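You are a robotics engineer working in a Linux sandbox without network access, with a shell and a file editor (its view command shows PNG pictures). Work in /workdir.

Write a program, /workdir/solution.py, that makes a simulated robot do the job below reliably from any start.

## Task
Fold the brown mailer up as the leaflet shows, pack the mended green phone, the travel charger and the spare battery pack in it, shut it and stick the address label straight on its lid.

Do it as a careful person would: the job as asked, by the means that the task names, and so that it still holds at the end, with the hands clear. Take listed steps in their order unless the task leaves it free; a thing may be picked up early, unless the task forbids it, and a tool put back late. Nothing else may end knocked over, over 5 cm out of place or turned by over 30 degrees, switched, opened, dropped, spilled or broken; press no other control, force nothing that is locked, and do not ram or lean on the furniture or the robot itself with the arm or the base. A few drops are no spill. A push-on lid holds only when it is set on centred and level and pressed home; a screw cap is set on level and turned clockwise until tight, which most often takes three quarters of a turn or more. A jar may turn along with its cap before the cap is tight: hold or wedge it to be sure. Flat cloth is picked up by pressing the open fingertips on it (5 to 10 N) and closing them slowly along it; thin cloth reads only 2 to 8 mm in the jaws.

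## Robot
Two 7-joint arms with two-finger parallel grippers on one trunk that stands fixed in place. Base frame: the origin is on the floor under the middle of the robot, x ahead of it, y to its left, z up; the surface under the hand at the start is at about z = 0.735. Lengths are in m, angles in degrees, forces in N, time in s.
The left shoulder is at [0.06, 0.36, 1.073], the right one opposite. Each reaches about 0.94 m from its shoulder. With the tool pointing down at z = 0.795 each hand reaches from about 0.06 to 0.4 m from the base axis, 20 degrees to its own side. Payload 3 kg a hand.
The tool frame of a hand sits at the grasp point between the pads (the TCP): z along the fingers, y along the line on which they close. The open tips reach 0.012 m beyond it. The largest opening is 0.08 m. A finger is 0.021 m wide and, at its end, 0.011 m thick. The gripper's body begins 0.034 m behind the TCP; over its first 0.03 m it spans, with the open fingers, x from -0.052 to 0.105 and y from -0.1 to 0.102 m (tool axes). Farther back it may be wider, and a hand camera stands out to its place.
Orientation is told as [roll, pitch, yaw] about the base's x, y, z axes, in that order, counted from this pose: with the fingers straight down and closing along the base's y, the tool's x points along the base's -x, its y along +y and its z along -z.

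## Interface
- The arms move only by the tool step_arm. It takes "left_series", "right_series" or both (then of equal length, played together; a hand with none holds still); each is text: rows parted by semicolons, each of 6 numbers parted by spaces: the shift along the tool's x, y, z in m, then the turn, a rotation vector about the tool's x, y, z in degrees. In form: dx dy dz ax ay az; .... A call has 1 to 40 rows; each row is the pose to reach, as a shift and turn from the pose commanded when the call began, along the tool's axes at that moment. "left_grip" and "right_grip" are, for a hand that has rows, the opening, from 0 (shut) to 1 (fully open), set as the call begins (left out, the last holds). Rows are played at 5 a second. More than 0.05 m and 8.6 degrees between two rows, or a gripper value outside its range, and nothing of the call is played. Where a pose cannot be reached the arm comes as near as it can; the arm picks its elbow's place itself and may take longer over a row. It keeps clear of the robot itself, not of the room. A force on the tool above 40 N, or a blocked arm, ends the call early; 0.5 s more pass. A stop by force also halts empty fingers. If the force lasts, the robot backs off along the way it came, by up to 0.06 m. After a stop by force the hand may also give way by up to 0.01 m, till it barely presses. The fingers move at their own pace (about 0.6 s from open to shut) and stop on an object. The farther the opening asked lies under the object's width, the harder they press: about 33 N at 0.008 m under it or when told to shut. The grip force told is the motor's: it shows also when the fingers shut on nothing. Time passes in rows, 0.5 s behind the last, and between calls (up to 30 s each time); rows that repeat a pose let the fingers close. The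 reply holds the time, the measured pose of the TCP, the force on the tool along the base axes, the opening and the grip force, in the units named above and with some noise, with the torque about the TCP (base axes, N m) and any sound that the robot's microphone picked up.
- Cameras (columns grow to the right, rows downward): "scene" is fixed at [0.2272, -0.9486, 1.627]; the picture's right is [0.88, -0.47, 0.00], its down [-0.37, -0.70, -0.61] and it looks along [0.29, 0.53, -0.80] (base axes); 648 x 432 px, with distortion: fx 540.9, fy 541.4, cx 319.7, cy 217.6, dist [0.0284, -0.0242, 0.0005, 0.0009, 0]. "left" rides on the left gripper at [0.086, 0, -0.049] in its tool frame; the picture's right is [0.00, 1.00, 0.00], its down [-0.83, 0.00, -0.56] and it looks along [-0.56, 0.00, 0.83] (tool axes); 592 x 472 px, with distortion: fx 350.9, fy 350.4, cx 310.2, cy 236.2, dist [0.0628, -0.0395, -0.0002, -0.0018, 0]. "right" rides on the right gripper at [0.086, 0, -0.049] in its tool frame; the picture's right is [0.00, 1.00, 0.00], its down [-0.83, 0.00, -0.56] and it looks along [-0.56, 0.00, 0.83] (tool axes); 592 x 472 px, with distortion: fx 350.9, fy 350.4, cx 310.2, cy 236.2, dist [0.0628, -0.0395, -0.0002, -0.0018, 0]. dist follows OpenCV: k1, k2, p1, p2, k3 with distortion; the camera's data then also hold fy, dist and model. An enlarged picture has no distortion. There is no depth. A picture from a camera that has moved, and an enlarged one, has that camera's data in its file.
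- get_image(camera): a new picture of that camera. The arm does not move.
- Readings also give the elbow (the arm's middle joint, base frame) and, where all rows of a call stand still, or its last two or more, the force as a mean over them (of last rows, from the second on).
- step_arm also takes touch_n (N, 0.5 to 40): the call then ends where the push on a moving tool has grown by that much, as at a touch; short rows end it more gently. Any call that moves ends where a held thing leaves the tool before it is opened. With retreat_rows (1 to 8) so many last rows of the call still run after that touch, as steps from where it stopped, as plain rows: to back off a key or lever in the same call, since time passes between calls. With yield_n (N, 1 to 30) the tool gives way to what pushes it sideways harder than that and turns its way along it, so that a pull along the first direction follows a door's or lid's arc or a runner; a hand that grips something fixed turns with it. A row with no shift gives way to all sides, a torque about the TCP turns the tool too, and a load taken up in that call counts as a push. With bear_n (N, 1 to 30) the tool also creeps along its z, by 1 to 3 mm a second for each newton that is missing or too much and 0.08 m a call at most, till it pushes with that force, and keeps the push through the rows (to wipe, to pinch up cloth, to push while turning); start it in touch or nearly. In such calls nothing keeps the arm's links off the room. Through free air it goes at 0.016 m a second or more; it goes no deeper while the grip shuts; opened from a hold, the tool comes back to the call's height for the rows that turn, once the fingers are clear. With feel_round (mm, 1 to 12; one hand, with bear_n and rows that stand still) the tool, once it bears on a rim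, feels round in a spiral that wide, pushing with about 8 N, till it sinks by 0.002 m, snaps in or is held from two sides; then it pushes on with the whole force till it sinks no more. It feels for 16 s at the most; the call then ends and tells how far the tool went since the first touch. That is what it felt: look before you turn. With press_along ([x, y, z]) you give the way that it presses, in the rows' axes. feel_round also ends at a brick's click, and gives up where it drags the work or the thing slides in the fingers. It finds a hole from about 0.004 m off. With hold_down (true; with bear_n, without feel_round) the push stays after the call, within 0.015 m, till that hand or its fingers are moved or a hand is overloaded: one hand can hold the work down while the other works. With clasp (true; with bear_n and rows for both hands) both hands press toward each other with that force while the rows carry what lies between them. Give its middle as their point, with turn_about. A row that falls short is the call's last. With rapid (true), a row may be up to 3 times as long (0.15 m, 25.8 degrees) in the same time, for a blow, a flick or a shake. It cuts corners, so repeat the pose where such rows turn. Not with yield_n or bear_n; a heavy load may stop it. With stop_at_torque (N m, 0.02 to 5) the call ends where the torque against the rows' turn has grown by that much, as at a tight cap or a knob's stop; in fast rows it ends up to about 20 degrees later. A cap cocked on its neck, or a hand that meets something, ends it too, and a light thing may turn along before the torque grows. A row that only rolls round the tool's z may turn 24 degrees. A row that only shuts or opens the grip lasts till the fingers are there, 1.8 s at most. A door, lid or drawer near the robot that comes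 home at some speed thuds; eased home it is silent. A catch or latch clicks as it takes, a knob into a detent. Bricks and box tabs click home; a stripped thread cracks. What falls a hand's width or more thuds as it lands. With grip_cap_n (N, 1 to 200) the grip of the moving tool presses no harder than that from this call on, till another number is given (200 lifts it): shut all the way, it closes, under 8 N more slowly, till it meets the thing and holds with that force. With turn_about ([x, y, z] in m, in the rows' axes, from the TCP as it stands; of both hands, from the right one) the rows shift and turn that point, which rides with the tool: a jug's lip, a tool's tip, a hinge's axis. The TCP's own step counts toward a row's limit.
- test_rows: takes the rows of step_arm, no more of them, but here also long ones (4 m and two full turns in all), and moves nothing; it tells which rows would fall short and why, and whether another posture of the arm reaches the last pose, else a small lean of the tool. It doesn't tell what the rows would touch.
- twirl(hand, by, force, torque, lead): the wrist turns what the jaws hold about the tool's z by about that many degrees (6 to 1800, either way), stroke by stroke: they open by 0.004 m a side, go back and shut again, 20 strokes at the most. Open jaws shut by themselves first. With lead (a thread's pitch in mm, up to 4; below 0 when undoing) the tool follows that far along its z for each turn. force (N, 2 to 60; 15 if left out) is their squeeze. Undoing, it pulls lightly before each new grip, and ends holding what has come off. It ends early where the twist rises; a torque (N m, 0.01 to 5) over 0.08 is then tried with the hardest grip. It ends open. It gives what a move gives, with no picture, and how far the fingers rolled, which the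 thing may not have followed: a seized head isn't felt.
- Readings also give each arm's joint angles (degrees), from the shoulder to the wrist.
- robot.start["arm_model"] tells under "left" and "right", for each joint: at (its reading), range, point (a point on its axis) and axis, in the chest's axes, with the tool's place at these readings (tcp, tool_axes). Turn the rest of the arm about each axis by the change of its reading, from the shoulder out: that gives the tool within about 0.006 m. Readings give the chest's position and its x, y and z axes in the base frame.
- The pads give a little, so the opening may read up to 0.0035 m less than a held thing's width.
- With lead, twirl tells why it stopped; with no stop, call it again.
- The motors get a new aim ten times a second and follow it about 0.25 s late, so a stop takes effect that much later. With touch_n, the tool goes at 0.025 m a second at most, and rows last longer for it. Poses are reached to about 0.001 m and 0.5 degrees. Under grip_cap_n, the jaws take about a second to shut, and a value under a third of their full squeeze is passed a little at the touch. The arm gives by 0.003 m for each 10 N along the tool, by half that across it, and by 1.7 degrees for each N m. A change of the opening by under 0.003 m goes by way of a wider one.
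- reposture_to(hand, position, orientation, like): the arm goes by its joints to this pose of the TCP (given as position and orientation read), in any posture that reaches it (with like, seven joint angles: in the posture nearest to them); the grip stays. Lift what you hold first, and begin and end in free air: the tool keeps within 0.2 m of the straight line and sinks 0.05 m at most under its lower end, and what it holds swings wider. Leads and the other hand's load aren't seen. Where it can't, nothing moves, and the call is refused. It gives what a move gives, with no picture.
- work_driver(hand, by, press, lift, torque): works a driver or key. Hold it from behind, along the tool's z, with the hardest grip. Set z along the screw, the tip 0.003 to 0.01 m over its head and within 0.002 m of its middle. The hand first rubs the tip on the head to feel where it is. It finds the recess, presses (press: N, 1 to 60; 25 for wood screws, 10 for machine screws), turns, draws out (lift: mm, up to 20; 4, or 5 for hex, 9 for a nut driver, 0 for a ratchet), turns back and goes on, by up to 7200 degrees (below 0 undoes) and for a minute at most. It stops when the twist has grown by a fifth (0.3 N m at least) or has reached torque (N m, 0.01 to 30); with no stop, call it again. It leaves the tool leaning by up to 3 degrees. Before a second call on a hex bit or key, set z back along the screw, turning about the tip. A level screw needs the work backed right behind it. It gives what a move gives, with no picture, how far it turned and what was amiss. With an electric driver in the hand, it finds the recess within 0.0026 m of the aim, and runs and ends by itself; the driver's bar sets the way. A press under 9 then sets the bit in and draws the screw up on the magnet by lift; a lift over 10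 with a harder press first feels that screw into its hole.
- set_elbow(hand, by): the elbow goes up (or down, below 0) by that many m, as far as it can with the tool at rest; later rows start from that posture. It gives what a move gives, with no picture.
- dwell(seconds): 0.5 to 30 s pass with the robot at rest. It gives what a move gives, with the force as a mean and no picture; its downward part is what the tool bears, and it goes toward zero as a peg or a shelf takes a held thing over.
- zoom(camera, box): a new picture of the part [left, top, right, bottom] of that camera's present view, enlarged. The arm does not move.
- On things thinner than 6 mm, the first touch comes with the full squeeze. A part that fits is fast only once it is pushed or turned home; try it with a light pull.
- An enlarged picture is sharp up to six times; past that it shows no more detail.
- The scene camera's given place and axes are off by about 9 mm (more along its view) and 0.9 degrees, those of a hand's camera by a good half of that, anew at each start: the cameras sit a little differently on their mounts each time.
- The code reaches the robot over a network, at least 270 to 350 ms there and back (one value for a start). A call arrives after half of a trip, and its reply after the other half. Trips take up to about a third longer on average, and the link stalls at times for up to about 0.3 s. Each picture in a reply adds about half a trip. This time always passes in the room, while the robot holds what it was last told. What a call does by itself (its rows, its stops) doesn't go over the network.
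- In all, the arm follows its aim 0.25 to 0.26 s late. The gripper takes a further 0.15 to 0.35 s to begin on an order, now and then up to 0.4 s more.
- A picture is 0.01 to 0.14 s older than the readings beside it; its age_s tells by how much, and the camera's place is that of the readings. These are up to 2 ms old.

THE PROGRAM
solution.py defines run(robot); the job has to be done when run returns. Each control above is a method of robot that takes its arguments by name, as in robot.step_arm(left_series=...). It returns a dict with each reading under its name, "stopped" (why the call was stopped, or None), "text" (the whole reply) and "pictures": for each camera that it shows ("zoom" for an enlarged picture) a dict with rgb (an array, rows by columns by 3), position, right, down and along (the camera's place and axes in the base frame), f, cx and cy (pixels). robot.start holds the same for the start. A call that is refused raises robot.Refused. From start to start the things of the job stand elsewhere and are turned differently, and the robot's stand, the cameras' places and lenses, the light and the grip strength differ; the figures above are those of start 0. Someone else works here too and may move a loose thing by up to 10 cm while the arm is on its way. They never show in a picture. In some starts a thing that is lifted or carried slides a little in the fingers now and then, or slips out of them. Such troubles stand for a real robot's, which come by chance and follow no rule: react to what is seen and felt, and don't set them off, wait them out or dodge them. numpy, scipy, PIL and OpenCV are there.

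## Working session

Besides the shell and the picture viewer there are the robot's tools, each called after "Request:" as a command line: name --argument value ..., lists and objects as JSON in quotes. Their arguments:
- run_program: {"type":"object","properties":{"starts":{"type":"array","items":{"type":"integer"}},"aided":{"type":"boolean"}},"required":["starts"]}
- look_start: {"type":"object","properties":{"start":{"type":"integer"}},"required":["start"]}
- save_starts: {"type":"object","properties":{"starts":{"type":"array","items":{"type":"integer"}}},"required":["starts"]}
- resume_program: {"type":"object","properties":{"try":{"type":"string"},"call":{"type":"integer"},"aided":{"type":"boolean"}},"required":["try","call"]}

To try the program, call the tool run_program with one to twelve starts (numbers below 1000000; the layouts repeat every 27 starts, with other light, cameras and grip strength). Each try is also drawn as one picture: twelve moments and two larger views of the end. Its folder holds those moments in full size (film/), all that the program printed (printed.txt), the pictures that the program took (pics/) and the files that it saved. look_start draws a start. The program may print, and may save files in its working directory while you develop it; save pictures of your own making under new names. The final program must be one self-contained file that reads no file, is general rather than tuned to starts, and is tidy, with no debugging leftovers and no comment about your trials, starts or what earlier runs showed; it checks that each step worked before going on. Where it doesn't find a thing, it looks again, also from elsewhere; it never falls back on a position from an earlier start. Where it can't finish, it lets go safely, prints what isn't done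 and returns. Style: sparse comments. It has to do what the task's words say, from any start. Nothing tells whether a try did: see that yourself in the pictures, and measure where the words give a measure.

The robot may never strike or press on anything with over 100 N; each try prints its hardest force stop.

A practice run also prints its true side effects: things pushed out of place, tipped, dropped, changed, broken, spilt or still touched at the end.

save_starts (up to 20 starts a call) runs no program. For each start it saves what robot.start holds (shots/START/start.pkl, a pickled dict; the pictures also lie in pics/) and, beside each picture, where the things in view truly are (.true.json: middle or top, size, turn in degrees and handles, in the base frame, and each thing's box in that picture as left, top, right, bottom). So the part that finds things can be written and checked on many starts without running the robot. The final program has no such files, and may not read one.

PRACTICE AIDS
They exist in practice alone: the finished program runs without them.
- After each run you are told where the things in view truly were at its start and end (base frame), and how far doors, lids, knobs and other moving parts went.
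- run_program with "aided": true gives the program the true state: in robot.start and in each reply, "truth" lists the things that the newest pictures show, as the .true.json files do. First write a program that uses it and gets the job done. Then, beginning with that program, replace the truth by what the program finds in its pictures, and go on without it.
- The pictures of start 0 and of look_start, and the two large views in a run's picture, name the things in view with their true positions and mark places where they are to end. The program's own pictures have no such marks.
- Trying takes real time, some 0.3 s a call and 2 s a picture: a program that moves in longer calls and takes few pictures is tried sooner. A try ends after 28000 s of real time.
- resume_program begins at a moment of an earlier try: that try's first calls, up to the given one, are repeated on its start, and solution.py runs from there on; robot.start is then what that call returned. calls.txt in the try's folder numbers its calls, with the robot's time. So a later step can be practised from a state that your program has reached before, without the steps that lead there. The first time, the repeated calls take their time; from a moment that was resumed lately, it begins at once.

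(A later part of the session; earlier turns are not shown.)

```bash
cd /workdir; sed -n 1,620p final/gen.py | grep -v '^$'
```

```text
"""Folds the mailer up, packs the phone, the charger and the battery in it, shuts it and labels it.
Lengths are in mm, angles in degrees and forces in N. A pose is a pair (position, matrix of the tool's axes).
The mailer's frame has its origin in the middle of its base, x toward its right wall and y toward its lid.
"""
import itertools
from functools import partial
import cv2
import numpy as np
from scipy.spatial.transform import Rotation as Rot
# ---- Geometry
TOOL_DOWN = np.diag([-1.0, 1.0, -1.0])
X, Y, UP = np.eye(3)
TABLE, MAT, CARD = 735.0, 737.0, 738.5
HANDS = 'left', 'right'
OTHER = dict(left='right', right='left')
class Trouble(Exception):
    """A step went wrong and may be tried again."""
class GiveUp(Exception):
    """Another try would only do harm."""
def vec(*p):
    return np.array(p, float)
def sin(a):
    return np.sin(np.radians(a))
def cos(a):
    return np.cos(np.radians(a))
def norm(v):
    return float(np.linalg.norm(v))
def unit(v):
    v = np.array(v, float)
    return v / norm(v)
def turn_of(a):
    return (a + 180) % 360 - 180
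def phasor(a):
    return np.exp(1j * np.radians(a))
def flat(p):
    return complex(p[0], p[1])
def heading(a):
    return np.array([cos(a), sin(a), 0.0])
def span(a, b, step):
    return np.linspace(a, b, int(np.ceil(abs(b - a) / step)) + 1)
def grid(centre, half, step):
    a, b = [np.arange(-v, v + step / 2, step) for v in half]
    return np.stack(np.broadcast_arrays(centre[0] + a[:, None], centre[1] + b, float(centre[2])), -1)
def rot(axis, deg):
    return Rot.from_rotvec(unit(axis) * deg, degrees=True).as_matrix()
def Rz(d):
    return rot(UP, d)
def rotvec(R):
    return Rot.from_matrix(R).as_rotvec(degrees=True)
def axes_of(o):
    return Rot.from_euler('xyz', o, degrees=True).as_matrix() @ TOOL_DOWN
def rpy_of(R):
    return Rot.from_matrix(R @ TOOL_DOWN.T).as_euler('xyz', degrees=True)
def frame(z, x=None, y=None):
    """Tool axes with the given z, and x as near as can be to the given one."""
    z = unit(z)
    if x is not None:
        x = np.array(x, float)
        x = unit(x - z * (x @ z))
        return np.c_[x, np.cross(z, x), z]
    y = np.array(y, float)
    y = unit(y - z * (y @ z))
    return np.c_[np.cross(y, z), y, z]
def between(a, b, step=40, ang=8):
    """The poses from a to b, in steps of at most step and ang."""
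    rv = rotvec(a[1].T @ b[1])
    n = int(max(1, np.ceil(norm(b[0] - a[0]) / step), np.ceil(norm(rv) / ang)))
    return [(a[0] + (b[0] - a[0]) * k / n, a[1] @ Rot.from_rotvec(rv * k / n, degrees=True).as_matrix())
            for k in range(1, n + 1)]
def box_distance(q, lo, hi):
    """The distances of points from a block; below 0 inside it."""
    d = np.maximum(np.array(lo) - q, q - np.array(hi))
    return np.linalg.norm(np.maximum(d, 0), axis=1) + np.minimum(d.max(1), 0)
# ---- The arms
TIP, FINGER, FEEDER_TOP = 12, 11, 810.3
CAMERA = vec(86, 0, -49)
SHOULDER = 60 - 360j
HAND_BALLS = np.array([(0, y, -52, 19) for y in np.linspace(-84, 84, 9)]
                      + [(0, y * 0.93, -78, 26 if abs(y) > 50 else 32) for y in np.linspace(-84, 84, 9)]
                      + [(0, 0, -115, 46), (0, 0, -140, 46), (0, 0, -170, 46), (0, -62, -120, 28), (0, 62, -120, 28),
                         (92, 0, -58, 22), (68, 0, -75, 12), (48, 0, -90, 12), (-40, 0, -52, 22), (-40, 0, -66, 22)])
def cross_matrix(a):
    return np.array([[0, -a[2], a[1]], [a[2], 0, -a[0]], [-a[1], a[0], 0]])
class Chain:
    """One arm's kinematics."""
    def __init__(self, model, chest):
        self.at = np.array(model['at'])
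        self.limits = np.array(model['range'], float)
        self.limits[3, 1] -= 8
        self.points = (np.array(model['point']) + chest) * 1000
        self.axes = np.array([unit(a) for a in model['axis']])
        self.tcp = (np.array(model['tcp']) + chest) * 1000
        self.tool = np.array(model['tool_axes']).T
        self.K = [cross_matrix(a) for a in self.axes]
        self.KK = [k @ k for k in self.K]
    def fk(self, q):
        """The tool's pose, and a point and the axis of each joint."""
        R = np.eye(3)
        t = np.zeros(3)
        P = np.empty((7, 3))
        A = np.empty((7, 3))
        for i, d in enumerate(np.radians(q - self.at)):
            P[i] = R @ self.points[i] + t
            A[i] = R @ self.axes[i]
            R = R @ (np.eye(3) + np.sin(d) * self.K[i] + (1 - np.cos(d)) * self.KK[i])
            t = P[i] - R @ self.points[i]
        return R @ self.tcp + t, R @ self.tool, P, A
    def ik(self, p, R, q, n=40, out=None):
        """Joint angles near q for a pose, with the elbow swung outward by out, and by how much they miss it."""
        q = np.array(q, float)
        lo = self.limits[:, 0] + 2
        hi = self.limits[:, 1] - 2
        for i in range(n):
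            at, axes, P, A = self.fk(q)
            e = np.r_[p - at, 300 * np.radians(rotvec(R @ axes.T))]
            J = np.vstack([np.cross(A, at - P).T, 300 * A.T])
            if out is not None:
                side = unit(np.cross(UP, P[4] - P[0])) * np.sign(P[0, 1])
                e = np.r_[e, 0.3 * (sin(out) * norm(np.cross(unit(P[4] - P[0]), P[3] - P[0])) - side @ (P[3] - P[0]))]
                J = np.vstack([J, 0.3 * np.r_[np.cross(A[:3], P[3] - P[:3]) @ side, 0, 0, 0, 0]])
            if norm(e) < 0.2:
                break
            d = J.T @ np.linalg.solve(J @ J.T + 100 * np.eye(len(e)), e)
            stuck = (q <= lo) & (d < 0) | (q >= hi) & (d > 0)
            if stuck.any():
                J[:, stuck] = 0
                d = J.T @ np.linalg.solve(J @ J.T + 100 * np.eye(len(e)), e)
            d = np.degrees(d)
            d *= 15 / max(15, np.abs(d).max())
            q = np.clip(q + d, lo, hi)
        return q, norm(e[:6])
    def balls(self, q):
        """Balls (x, y, z, radius) that cover the hand and the forearm."""
        p, R, P, A = self.fk(q)
        wrist = P[5]
        z = R[:, 2]
        flange = p - z * 207
        links = [(wrist, 55), (flange, 50), (flange - z * 35, 50), ((wrist + flange) / 2, 50)]
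        up = -A[4] if A[4] @ (wrist - P[3]) > 0 else A[4]
        side = -A[5] * np.sign(P[0, 1])
        links += [(wrist + side * 75, 55), (wrist + side * 82 + up * 70, 42), (wrist + side * 68 + up * 140, 42),
                  (wrist - side * 15, 52)]
        links += [(wrist + up * d, 60) for d in (200, 260, 320)] + [(P[3] + A[3] * d, 62) for d in (-60, 0, 60)]
        return np.vstack([np.c_[p + HAND_BALLS[:, :3] @ R.T, HAND_BALLS[:, 3]], [np.r_[a, r] for a, r in links]])
def gap(a, b):
    """The least distance between two sets of balls."""
    return (np.linalg.norm(a[:, None, :3] - b[None, :, :3], axis=2) - a[:, None, 3] - b[None, :, 3]).min()
def shadow(chain, q, width):
    """Balls that cover all that an arm can hide from a camera."""
    p, R, P, A = chain.fk(q)
    fingers = np.array([(0, g * (width / 2 + y), z, r) for g in (-1, 1)
                        for y, z, r in ((6, 4, 11), (9, -8, 13), (16, -22, 15), (20, -34, 16))])
    upper = [np.r_[P[1] + (P[3] - P[1]) * k, 75] for k in (0, 0.25, 0.5, 0.75)] + [np.r_[P[1] - UP * d, 85]
                                                                                   for d in (100, 200, 300)]
    return np.vstack([chain.balls(q), np.c_[p + fingers[:, :3] @ R.T, fingers[:, 3]], upper])
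def lean(toward, tilt, camera=None):
    """Tool axes with the wrist leaning by t toward heading d and the camera toward heading x."""
    return rot(heading(toward + 90), tilt) @ frame(-UP, x=heading(toward if camera is None else camera))
def drop(R, width=0):
    """How far the fingers reach below the TCP."""
    return TIP * -R[2, 2] + 9 * abs(R[2, 0]) + (width / 2 + 10) * abs(R[2, 1])
def against(P, n, R, width=0):
    """The TCP at which a fingertip touches the point P of a face whose outward normal is n."""
    q = np.tanh(6 * R.T @ n)
    return P - R @ [-9 * q[0], -(width / 2 + 10) * q[1], TIP]
def view(P, toward, off, far):
    """The pose that has the camera look at P from heading a, off degrees from the vertical."""
    R = lean(toward + 180, 26 - off, toward)
    return P + far * (heading(toward) * sin(off) + UP * cos(off)) - R @ CAMERA, R
class Bot:
    """Moves the hands through poses in the base frame."""
    def __init__(self, robot, room):
        self.robot = robot
        self.room = room
        self.last = robot.start
        self.clicks = 0
        self.holder = None
        self.stale = set()
        self.offset = {hand: np.zeros(3) for hand in HANDS}
        self.aim = {hand: self.pose(hand) for hand in HANDS}
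        self.chain = {hand: Chain(robot.start['arm_model'][hand], np.array(robot.start['chest position']))
                      for hand in HANDS}
    def pose(self, hand):
        return (np.array(self.last[hand + '_position']) * 1000 - self.offset[hand],
                axes_of(self.last[hand + '_orientation']))
    def force(self, hand):
        return np.array(self.last.get(hand + '_mean force', self.last[hand + '_force']))
    def width(self, hand):
        return self.last[hand + '_gripper_width'] * 1000
    def joints(self, hand):
        return np.array(self.last[hand + '_joint angles'])
    def sync(self, hand):
        """Takes the measured pose as the one aimed at."""
        self.aim[hand] = self.pose(hand)
    def posture(self, hand, path):
        """Joint angles at the first pose from which the arm follows the path with the most room."""
        chain = self.chain[hand]
        found = []
        now = self.joints(hand)
        other = self.chain[OTHER[hand]].balls(self.joints(OTHER[hand]))
        fine = [pose for a, b in zip(path, path[1:]) for pose in between(a, b, 60, 15)]
        for q7 in (-45, -150, 60):
            q0 = np.array([42, 12, 0, 110, 0, 58, q7] if hand == 'left' else [-10, 10, 0, 120, 0, 50, q7], float)
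            for pose in between(chain.fk(q0)[:2], path[0], 80, 25):
                q0 = chain.ik(*pose, q0, n=5, out=20)[0]
            for out in (20, 0, 40):
                q = chain.ik(*path[0], chain.ik(*path[0], q0, n=15, out=out)[0])[0]
                if any(norm(q - f[1]) < 8 for f in found):
                    continue
                score = 99
                moved = q
                for pose in [path[0]] + fine:
                    moved, miss = chain.ik(*pose, moved, n=10)
                    room = np.minimum(moved - chain.lim[:, 0], chain.lim[:, 1] - moved).min()
                    score = min(score, min(room, 20) - 10 * max(0, miss - 0.5), gap(chain.balls(moved), other) - 35)
                found.append((score - 0.004 * np.abs(q - now).sum() - max(0, abs(q[4]) - 110) / 6, q))
        return sorted(found, key=lambda f: -f[0])
    def swing(self, hand, p, R, q):
        """Goes to a pose by the joints; False if the robot refuses."""
        try:
            self.last = self.robot.reposture_to(hand=hand, position=[float(v) / 1000 for v in p + self.offset[hand]],
                                                orientation=[float(v) for v in rpy_of(R)], like=[float(v) for v in q])
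        except self.robot.Refused:
            return False
        self.aim[hand] = np.array(p, float), R
        self.stale.discard(hand)
        if self.last['stopped']:
            self.sync(hand)
            raise Trouble(self.last['stopped'])
        return True
    def fly(self, hand, path):
        """Goes to the first pose of the path in the best posture for it; over the top where the direct way is tight."""
        p, R = path[0]
        chain = self.chain[hand]
        found = [q for score, q in self.posture(hand, path) if score > -25][:3]
        if not found:
            raise Trouble('out of reach')
        for q in found:
            room = [self.room(chain.balls(v)) for v in np.linspace(self.joints(hand), q, 12)]
            if min(room) > min(25, room[0] - 3, room[-1] - 3) and self.swing(hand, p, R, q):
                return
            def above(p):
                return vec(*p[:2] + np.clip(vec(480, -300 if hand == 'right' else 50) - p[:2], -90, 90),
                           max(p[2], 1100))
            self.go(hand, above(self.aim[hand][0]), soft=True)
            if self.swing(hand, above(p), R, chain.ik(above(p), R, q)[0]):
                if not self.swing(hand, p, R, q):
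                    self.go(hand, p, R)
                return
        self.go(hand, p, R)
    def rows(self, hand, poses):
        p0, TOOL_DOWN = self.aim[hand]
        return ';'.join(' '.join('%.5f' % v for v in np.r_[TOOL_DOWN.T @ (p - p0) / 1000, rotvec(TOOL_DOWN.T @ R)])
                        for p, R in poses)
    def send(self, hand, path, grip, **kw):
        """Plays the poses; returns why that ended early ('touch' for a touch that was asked for), or ''."""
        for i in range(0, len(path), 40):
            part = path[i:i + 40]
            start = self.aim[hand]
            kw[hand + '_series'] = self.rows(hand, part)
            opening = {hand + '_grip': min(1, grip / 80)} if i == 0 and grip is not None else {}
            try:
                self.last = self.robot.step_arm(**kw, **opening)
            except self.robot.Refused as why:
                self.sync(hand)
                raise Trouble(str(why)) from why
            text = self.last['text']
            p = self.pose(hand)[0]
            goal = self.aim[hand] = part[-1]
            self.clicks += any('heard' in line and 'click' in line for line in text.splitlines())
            if self.last['stopped'] and 'as much as was asked' in text:
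                fine = [q for u, w in zip([start] + part, part) for q in between(u, w, 0.1, 0.2)]
                self.aim[hand] = min(fine + [start], key=lambda q: norm(q[0] - p))
                return 'touch'
            if self.last['stopped']:
                self.sync(hand)
                self.stale.add(hand)
                return self.last['stopped']
            if 'out of reach' in text:
                self.sync(hand)
                return 'out of reach'
            if hand in self.stale and norm(self.force(hand)) < 2 and norm(goal[0] - start[0]) > 30:
                self.sync(hand)
                self.stale.discard(hand)
            elif 'bear_n' in kw:
                d = start[1] @ kw['press_along']
                self.aim[hand] = goal[0] + d * (d @ (p - goal[0])), goal[1]
        return ''
    def via(self, hand, poses, grip=None, step=40, ang=8, hold=0, soft=False, loose=False, **kw):
        """Moves through the poses and rests for hold rows. With soft, a stop is returned instead of raised;
        with loose, card that slides out of the fingers doesn't end the move."""
        path = []
        for p, R in poses:
            path += between(path[-1] if path else self.aim[hand], (np.array(p, float), R), step, ang)
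        path += path[-1:] * hold
        for attempt in range(12):
            why = self.send(hand, path, grip, **kw)
            if self.holder == OTHER[hand] and '(%s hand)' % self.holder in why and attempt < 2:
                self.sync(self.holder)
                self.bear(self.holder)
            elif not (loose and 'held thing left' in why):
                break
            i = int(np.argmin([norm(p - self.pose(hand)[0]) for p, R in path]))
            path = between(self.aim[hand], path[i]) + path[i + 1:]
            if grip is not None and abs(grip - self.width(hand)) < 3.5:
                grip = None
        if why not in ('', 'touch') and not soft:
            raise Trouble(why)
        return why
    def go(self, hand, p, R=None, **kw):
        return self.via(hand, [(p, self.aim[hand][1] if R is None else R)], **kw)
    def shift(self, hand, d, **kw):
        return self.go(hand, self.aim[hand][0] + d, **kw)
    def exact(self, hand, p, R):
        """Goes to a pose and takes up the arm's own error."""
        self.go(hand, p, R, hold=1)
        for _ in range(2):
            if norm(self.pose(hand)[0] - p) < 0.6:
                break
            self.sync(hand)
            self.go(hand, p, R, hold=1)
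        self.sync(hand)
    def touch(self, hand, d, force=2, step=1):
        return self.shift(hand, d, touch_n=force, step=step, soft=True)
    def bear(self, hand, force=30, shift=0):
        """Presses straight down, and keeps pressing while the other hand works."""
        self.shift(hand, shift, step=0.7, hold=4, bear_n=force, hold_down=True,
                   press_along=(-UP @ self.aim[hand][1]).tolist())
        self.holder = hand
# ---- The mailer
def blank_panels():
    """Each panel of the flat blank as (parent, point of its hinge, axis of its hinge, outline)."""
    panels = {'B': (None, None, None, [(-93.2, -51.3), (93.2, -51.3), (93.2, 51.3), (-93.2, 51.3)])}
    panels['FW'] = 'B', (0, -51.3), (-1, 0), [(-89.8, -51.3), (-89.8, -111.7), (-10.5, -111.7), (-8, -104.5),
                                              (0, -101.2), (8, -104.5), (10.5, -111.7), (89.8, -111.7), (89.8, -51.3)]
    panels['BW'] = 'B', (0, 51.3), (1, 0), [(89.8, 51.3), (89.8, 112.2), (-89.8, 112.2), (-89.8, 51.3)]
    panels['L'] = 'BW', (0, 112.2), (1, 0), [(82.4, 112.2), (82.4, 212.2), (-82.4, 212.2), (-82.4, 112.2)]
    panels['TF'] = 'L', (0, 212.2), (1, 0), [(77.2, 212.2), (77.2, 245), (75, 254), (69, 262), (62, 265), (54, 266.2),
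                                             (-54, 266.2), (-62, 265), (-69, 262), (-75, 254), (-77.2, 245),
                                             (-77.2, 212.2)]
    for k, side in (('L', -1), ('R', 1)):
        def mirrored(pts):
            return [(side * x, y) for x, y in pts]
        ear = [(90, 55), (133, 55), (136.8, 58.5), (136.8, 94.7), (111.5, 108.7), (90, 109.8)]
        panels[k + 'FE'] = 'FW', (side * 90, 0), (0, -side), mirrored([(x, -y) for x, y in ear])
        panels[k + 'BE'] = 'BW', (side * 90, 0), (0, -side), mirrored(ear)
        panels[k + 'OW'] = 'B', (side * 93.2, 0), (0, -side), mirrored([(93.2, -51.3), (99, -52.8), (154.4, -52.8),
                                                                        (154.4, 52.8), (99, 52.8), (93.2, 51.3)])
        panels[k + 'WT'] = k + 'OW', (side * 154.4, 0), (0, -side), mirrored([(154.4, -48.7), (161.1, -48.7),
                                                                              (161.1, 48.7), (154.4, 48.7)])
        panels[k + 'IW'] = k + 'WT', (side * 161.1, 0), (0,
                                                         -side), mirrored([(161.1, -48.7), (219.3, -45.7), (219.3, -10),
                                                                           (222.3, -9.5), (222.3, 9.5), (219.3, 10),
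                                                                           (219.3, 45.7), (161.1, 48.7)])
        panels[k + 'LW'] = 'L', (side * 82,
                                 0), (0, -side), mirrored([(82, 114), (91.5, 116), (103.8, 122), (115.8, 132.7),
                                                           (125.6, 144.6), (133.6, 156.7), (133.6, 186.7), (82, 205.2)])
    return panels
PANELS = blank_panels()
def panel_frames(angles):
    """Each panel's turn and shift away from the flat blank, at these hinge angles."""
    frames = {}
    for k, (parent, pivot, axis, _) in PANELS.items():
        if parent is None:
            frames[k] = np.eye(3), np.zeros(3)
            continue
        R, t = frames[parent]
        Q = rot([*axis, 0], angles.get(k, 0))
        p = np.array([*pivot, 0.0])
        frames[k] = R @ Q, t + R @ (p - Q @ p)
    return frames
def family(*names):
    """The numbers of these panels and of all that hang on them."""
    names = set(names)
    for name, (parent, *_) in PANELS.items():
        if parent in names:
            names.add(name)
    return [i for i, name in enumerate(PANELS) if name in names]
def placed(state):
    """The panels' turns and shifts in the base frame."""
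    M = Rz(state['yaw'])
    c = vec(state['x'], state['y'], CARD)
    F = panel_frames(state).values()
    return M @ np.array([R for R, t in F]), np.array([t for R, t in F]) @ M.T + c
def chart():
    """Which panel lies at each millimetre of the flat blank, and points along every panel's rim."""
    owner = np.full((600, 600), -1, np.int16)
    rim = []
    for i, (_, _, _, outline) in enumerate(PANELS.values()):
        pts = np.array(outline)
        cv2.fillPoly(owner, [np.int32((pts + 300) * 16)], i, shift=4)
        turn = np.sign(cv2.contourArea(np.float32(pts), True))
        for a, b in zip(pts, np.roll(pts, -1, 0)):
            n = int(norm(b - a) / 6 + 0.3)
            d = unit(b - a)
            rim += [(i, *a + (b - a) * (k + 0.5) / n, d[1] * turn, -d[0] * turn) for k in range(n)]
    return owner, np.array(rim)
OWNER, RIM = chart()
STROKES = dict(back=([-32, 15, 35, 52, 90, 120, 150], (-16, 9, 24, 40, 77, 77, 77), (36, 34, 33, 31, 30, 30, 30),
                     (-4, 6, 10, 11, 9, 9, 9), (46, 41, 39, 37, 33, 30, 38), (14, 11, 15, 24, 26, 24, 21)),
               low=([-30, 40, 88], (55, 30, 20), (28, 30, 32), (0, 0, 0), (43, 42, 37), (5, 5, 7)),
               left=([25, 90, 120, 155], (90,) * 4, (10, 19, 19, 19), (0,) * 4, (46, 32, 27, 33), (25, 27, 27, 27)),
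               right=([25, 90, 120, 155], (90,) * 4, (10, 10, 12, 14), (0, 6, 8, 8), (46, 38, 33, 35),
                      (25, 27, 27, 27)))
def ear_pose(side, stroke, angle, width=0):
    """The pose that has pushed an ear of side g to the angle e, touching it low so that its wall stays up."""
    keys = STROKES[stroke]
    k = 1 if stroke == 'back' else -1
    a, t, u, r, z = [np.interp(angle, keys[0], v) for v in keys[1:]]
    R = Rz(-a) @ rot(X, -u) @ lean(0, t)
    Q = rot(X, -k * 6)
    hinge = vec(90, k * 51.3, 0)
    along = Q @ vec(cos(angle), -k * sin(angle), 0)
    n = Q @ vec(sin(angle), k * cos(angle), 0)
    tip = (np.array([(x, y, TIP) for x in (-9, 9) for y in ((width / 2, width / 2 + 10) if width else (-10, 10))])
           * [1, np.sign(heading(90 - a) @ R[:, 1]), 1] @ R.T)
    p = np.linalg.solve([n, along, UP],
                        [n @ hinge + 1.5 - (tip @ n).min(), along @ (hinge - tip.mean(0)) + r, z - tip[:, 2].min()])
    return p * [side, 1, 1], R * np.outer([side, 1, 1], [1, side, 1])
# ---- Seeing
POSE = dict(x=20, y=20, yaw=8)
MOUNT = {h: {(h, i): v for i, v in enumerate((0.5, 0.5, 0.5, 5, 5, 10))} for h in HANDS}
SIZES = dict(battery=(44, 62, 17), charger=(36, 44, 21), phone=(48, 112, 16), label=(62, 80, 0))
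class Shot:
    """A picture without distortion, with the balls that stand for the arms in front of it."""
    def __init__(self, camera, pic, balls):
        self.camera = camera
        self.C = np.array(pic['position']) * 1000
        self.R = np.array([pic['right'], pic['down'], pic['along']])
        self.K = np.array([[pic['f'], 0, pic['cx']], [0, pic.get('fy') or pic['f'], pic['cy']], [0, 0, 1]])
        rgb = np.float32(pic['rgb']) / 255
        self.size = rgb.shape[1::-1]
        if pic.get('dist') is not None:
            rgb = cv2.remap(rgb, *cv2.initUndistortRectifyMap(self.K, np.array(pic['dist'], float),
                                                              None, self.K, self.size, cv2.CV_32FC1), cv2.INTER_LINEAR,
                            borderMode=cv2.BORDER_REPLICATE)
        self.rgb = cv2.GaussianBlur(rgb, (0, 0), 0.7)
        self.balls = balls[np.linalg.norm(balls[:, :3] - self.C, axis=1) > balls[:, 3] + 45]
    def pose(self, state):
        """The camera's place and axes, with the state's correction of its mounting."""
        fix = np.array([state.get((self.camera, i), 0.0) for i in range(6)])
        return self.C + fix[3:] @ self.R, Rot.from_rotvec(fix[:3], degrees=True).as_matrix() @ self.R
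    def project(self, P, state):
        C, R = self.pose(state)
        q = (P - C) @ (self.K @ R).T
        return q[..., :2] / np.maximum(q[..., 2:], 1)
    def inside(self, uv, margin=6):
        return ((uv > margin) & (uv < np.array(self.size) - margin)).all(-1)
    def sees(self, P, state):
        C = self.pose(state)[0]
        ray = P - C
        far = np.linalg.norm(ray, axis=-1, keepdims=True)
        to = self.balls[:, :3] - C
        t = np.clip(ray / far @ to.T, 0, far)
        return self.inside(self.project(P, state)) & ((to ** 2).sum(1) - 2 * t * (ray / far @ to.T)
                                                      + t * t > (self.balls[:, 3] + 4) ** 2).all(-1)
    def sample(self, uv):
        return cv2.remap(self.rgb, np.float32(uv), None, cv2.INTER_LINEAR, borderMode=cv2.BORDER_REPLICATE)
    def top_view(self, G, state):
        """The colours at a grid of points, and which of these are in sight."""
        seen = cv2.resize(np.uint8(self.sees(G[::3, ::3], state)), G.shape[1::-1], interpolation=cv2.INTER_NEAREST)
        return self.sample(self.project(G, state)), seen > 0
def warmth(rgb):
    """1 on card and wood, -1 on the mat, about 0 on what is grey."""
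    r, g, b = np.moveaxis(rgb, -1, 0)
    return np.clip((r - (g + b) / 2) / (r + g + b + 0.05) / 0.11, -1, 1)
def first_hit(C, P, Rs, ts):
    """The panel that each ray from C through P meets first, and where (1 is at P)."""
    o = np.einsum('kji,kj->ki', Rs, C - ts)[:, None]
    d = (P - C) @ Rs
    t = -(o[..., 2] - 1.5 * np.sign(o[..., 2])) / np.where(np.abs(d[..., 2]) < 1e-06, 1e-06, d[..., 2])
    ij = np.clip(o[..., :2] + t[..., None] * d[..., :2] + 300.5, 0, 599).astype(int)
    t = np.where((OWNER[ij[..., 1], ij[..., 0]] == np.arange(len(Rs))[:, None]) & (t > 0), t, 9)
    return np.where(t.min(0) < 9, t.argmin(0), -1), t.min(0)
class Edges:
    """The mailer's edges as a picture should show them."""
    def __init__(self, shot, state, skip=()):
        Rs, ts = placed(state)
        C = shot.pose(state)[0]
        k = RIM[:, 0].astype(int)
        R = Rs[k]
        self.shot = shot
        out = (R[:, :, :2] @ RIM[:, 3:, None])[..., 0]
        face = R[:, :, 2]
        along = np.cross(face, out)
        P = (R[:, :, :2] @ RIM[:, 1:3, None])[..., 0] + ts[k]
        ray = (P - C) / np.linalg.norm(P - C, axis=1, keepdims=True)
        n = np.cross(along, ray)
        length = np.linalg.norm(n, axis=1)
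        n *= (np.sign((n * out).sum(1)) / (length + 1e-09))[:, None]
        side = 1.5 * np.sign((n * face).sum(1))
        P = P + face * side[:, None]
        far = np.linalg.norm(P - C, axis=1)
        front = first_hit(C, P - n, Rs, ts)
```

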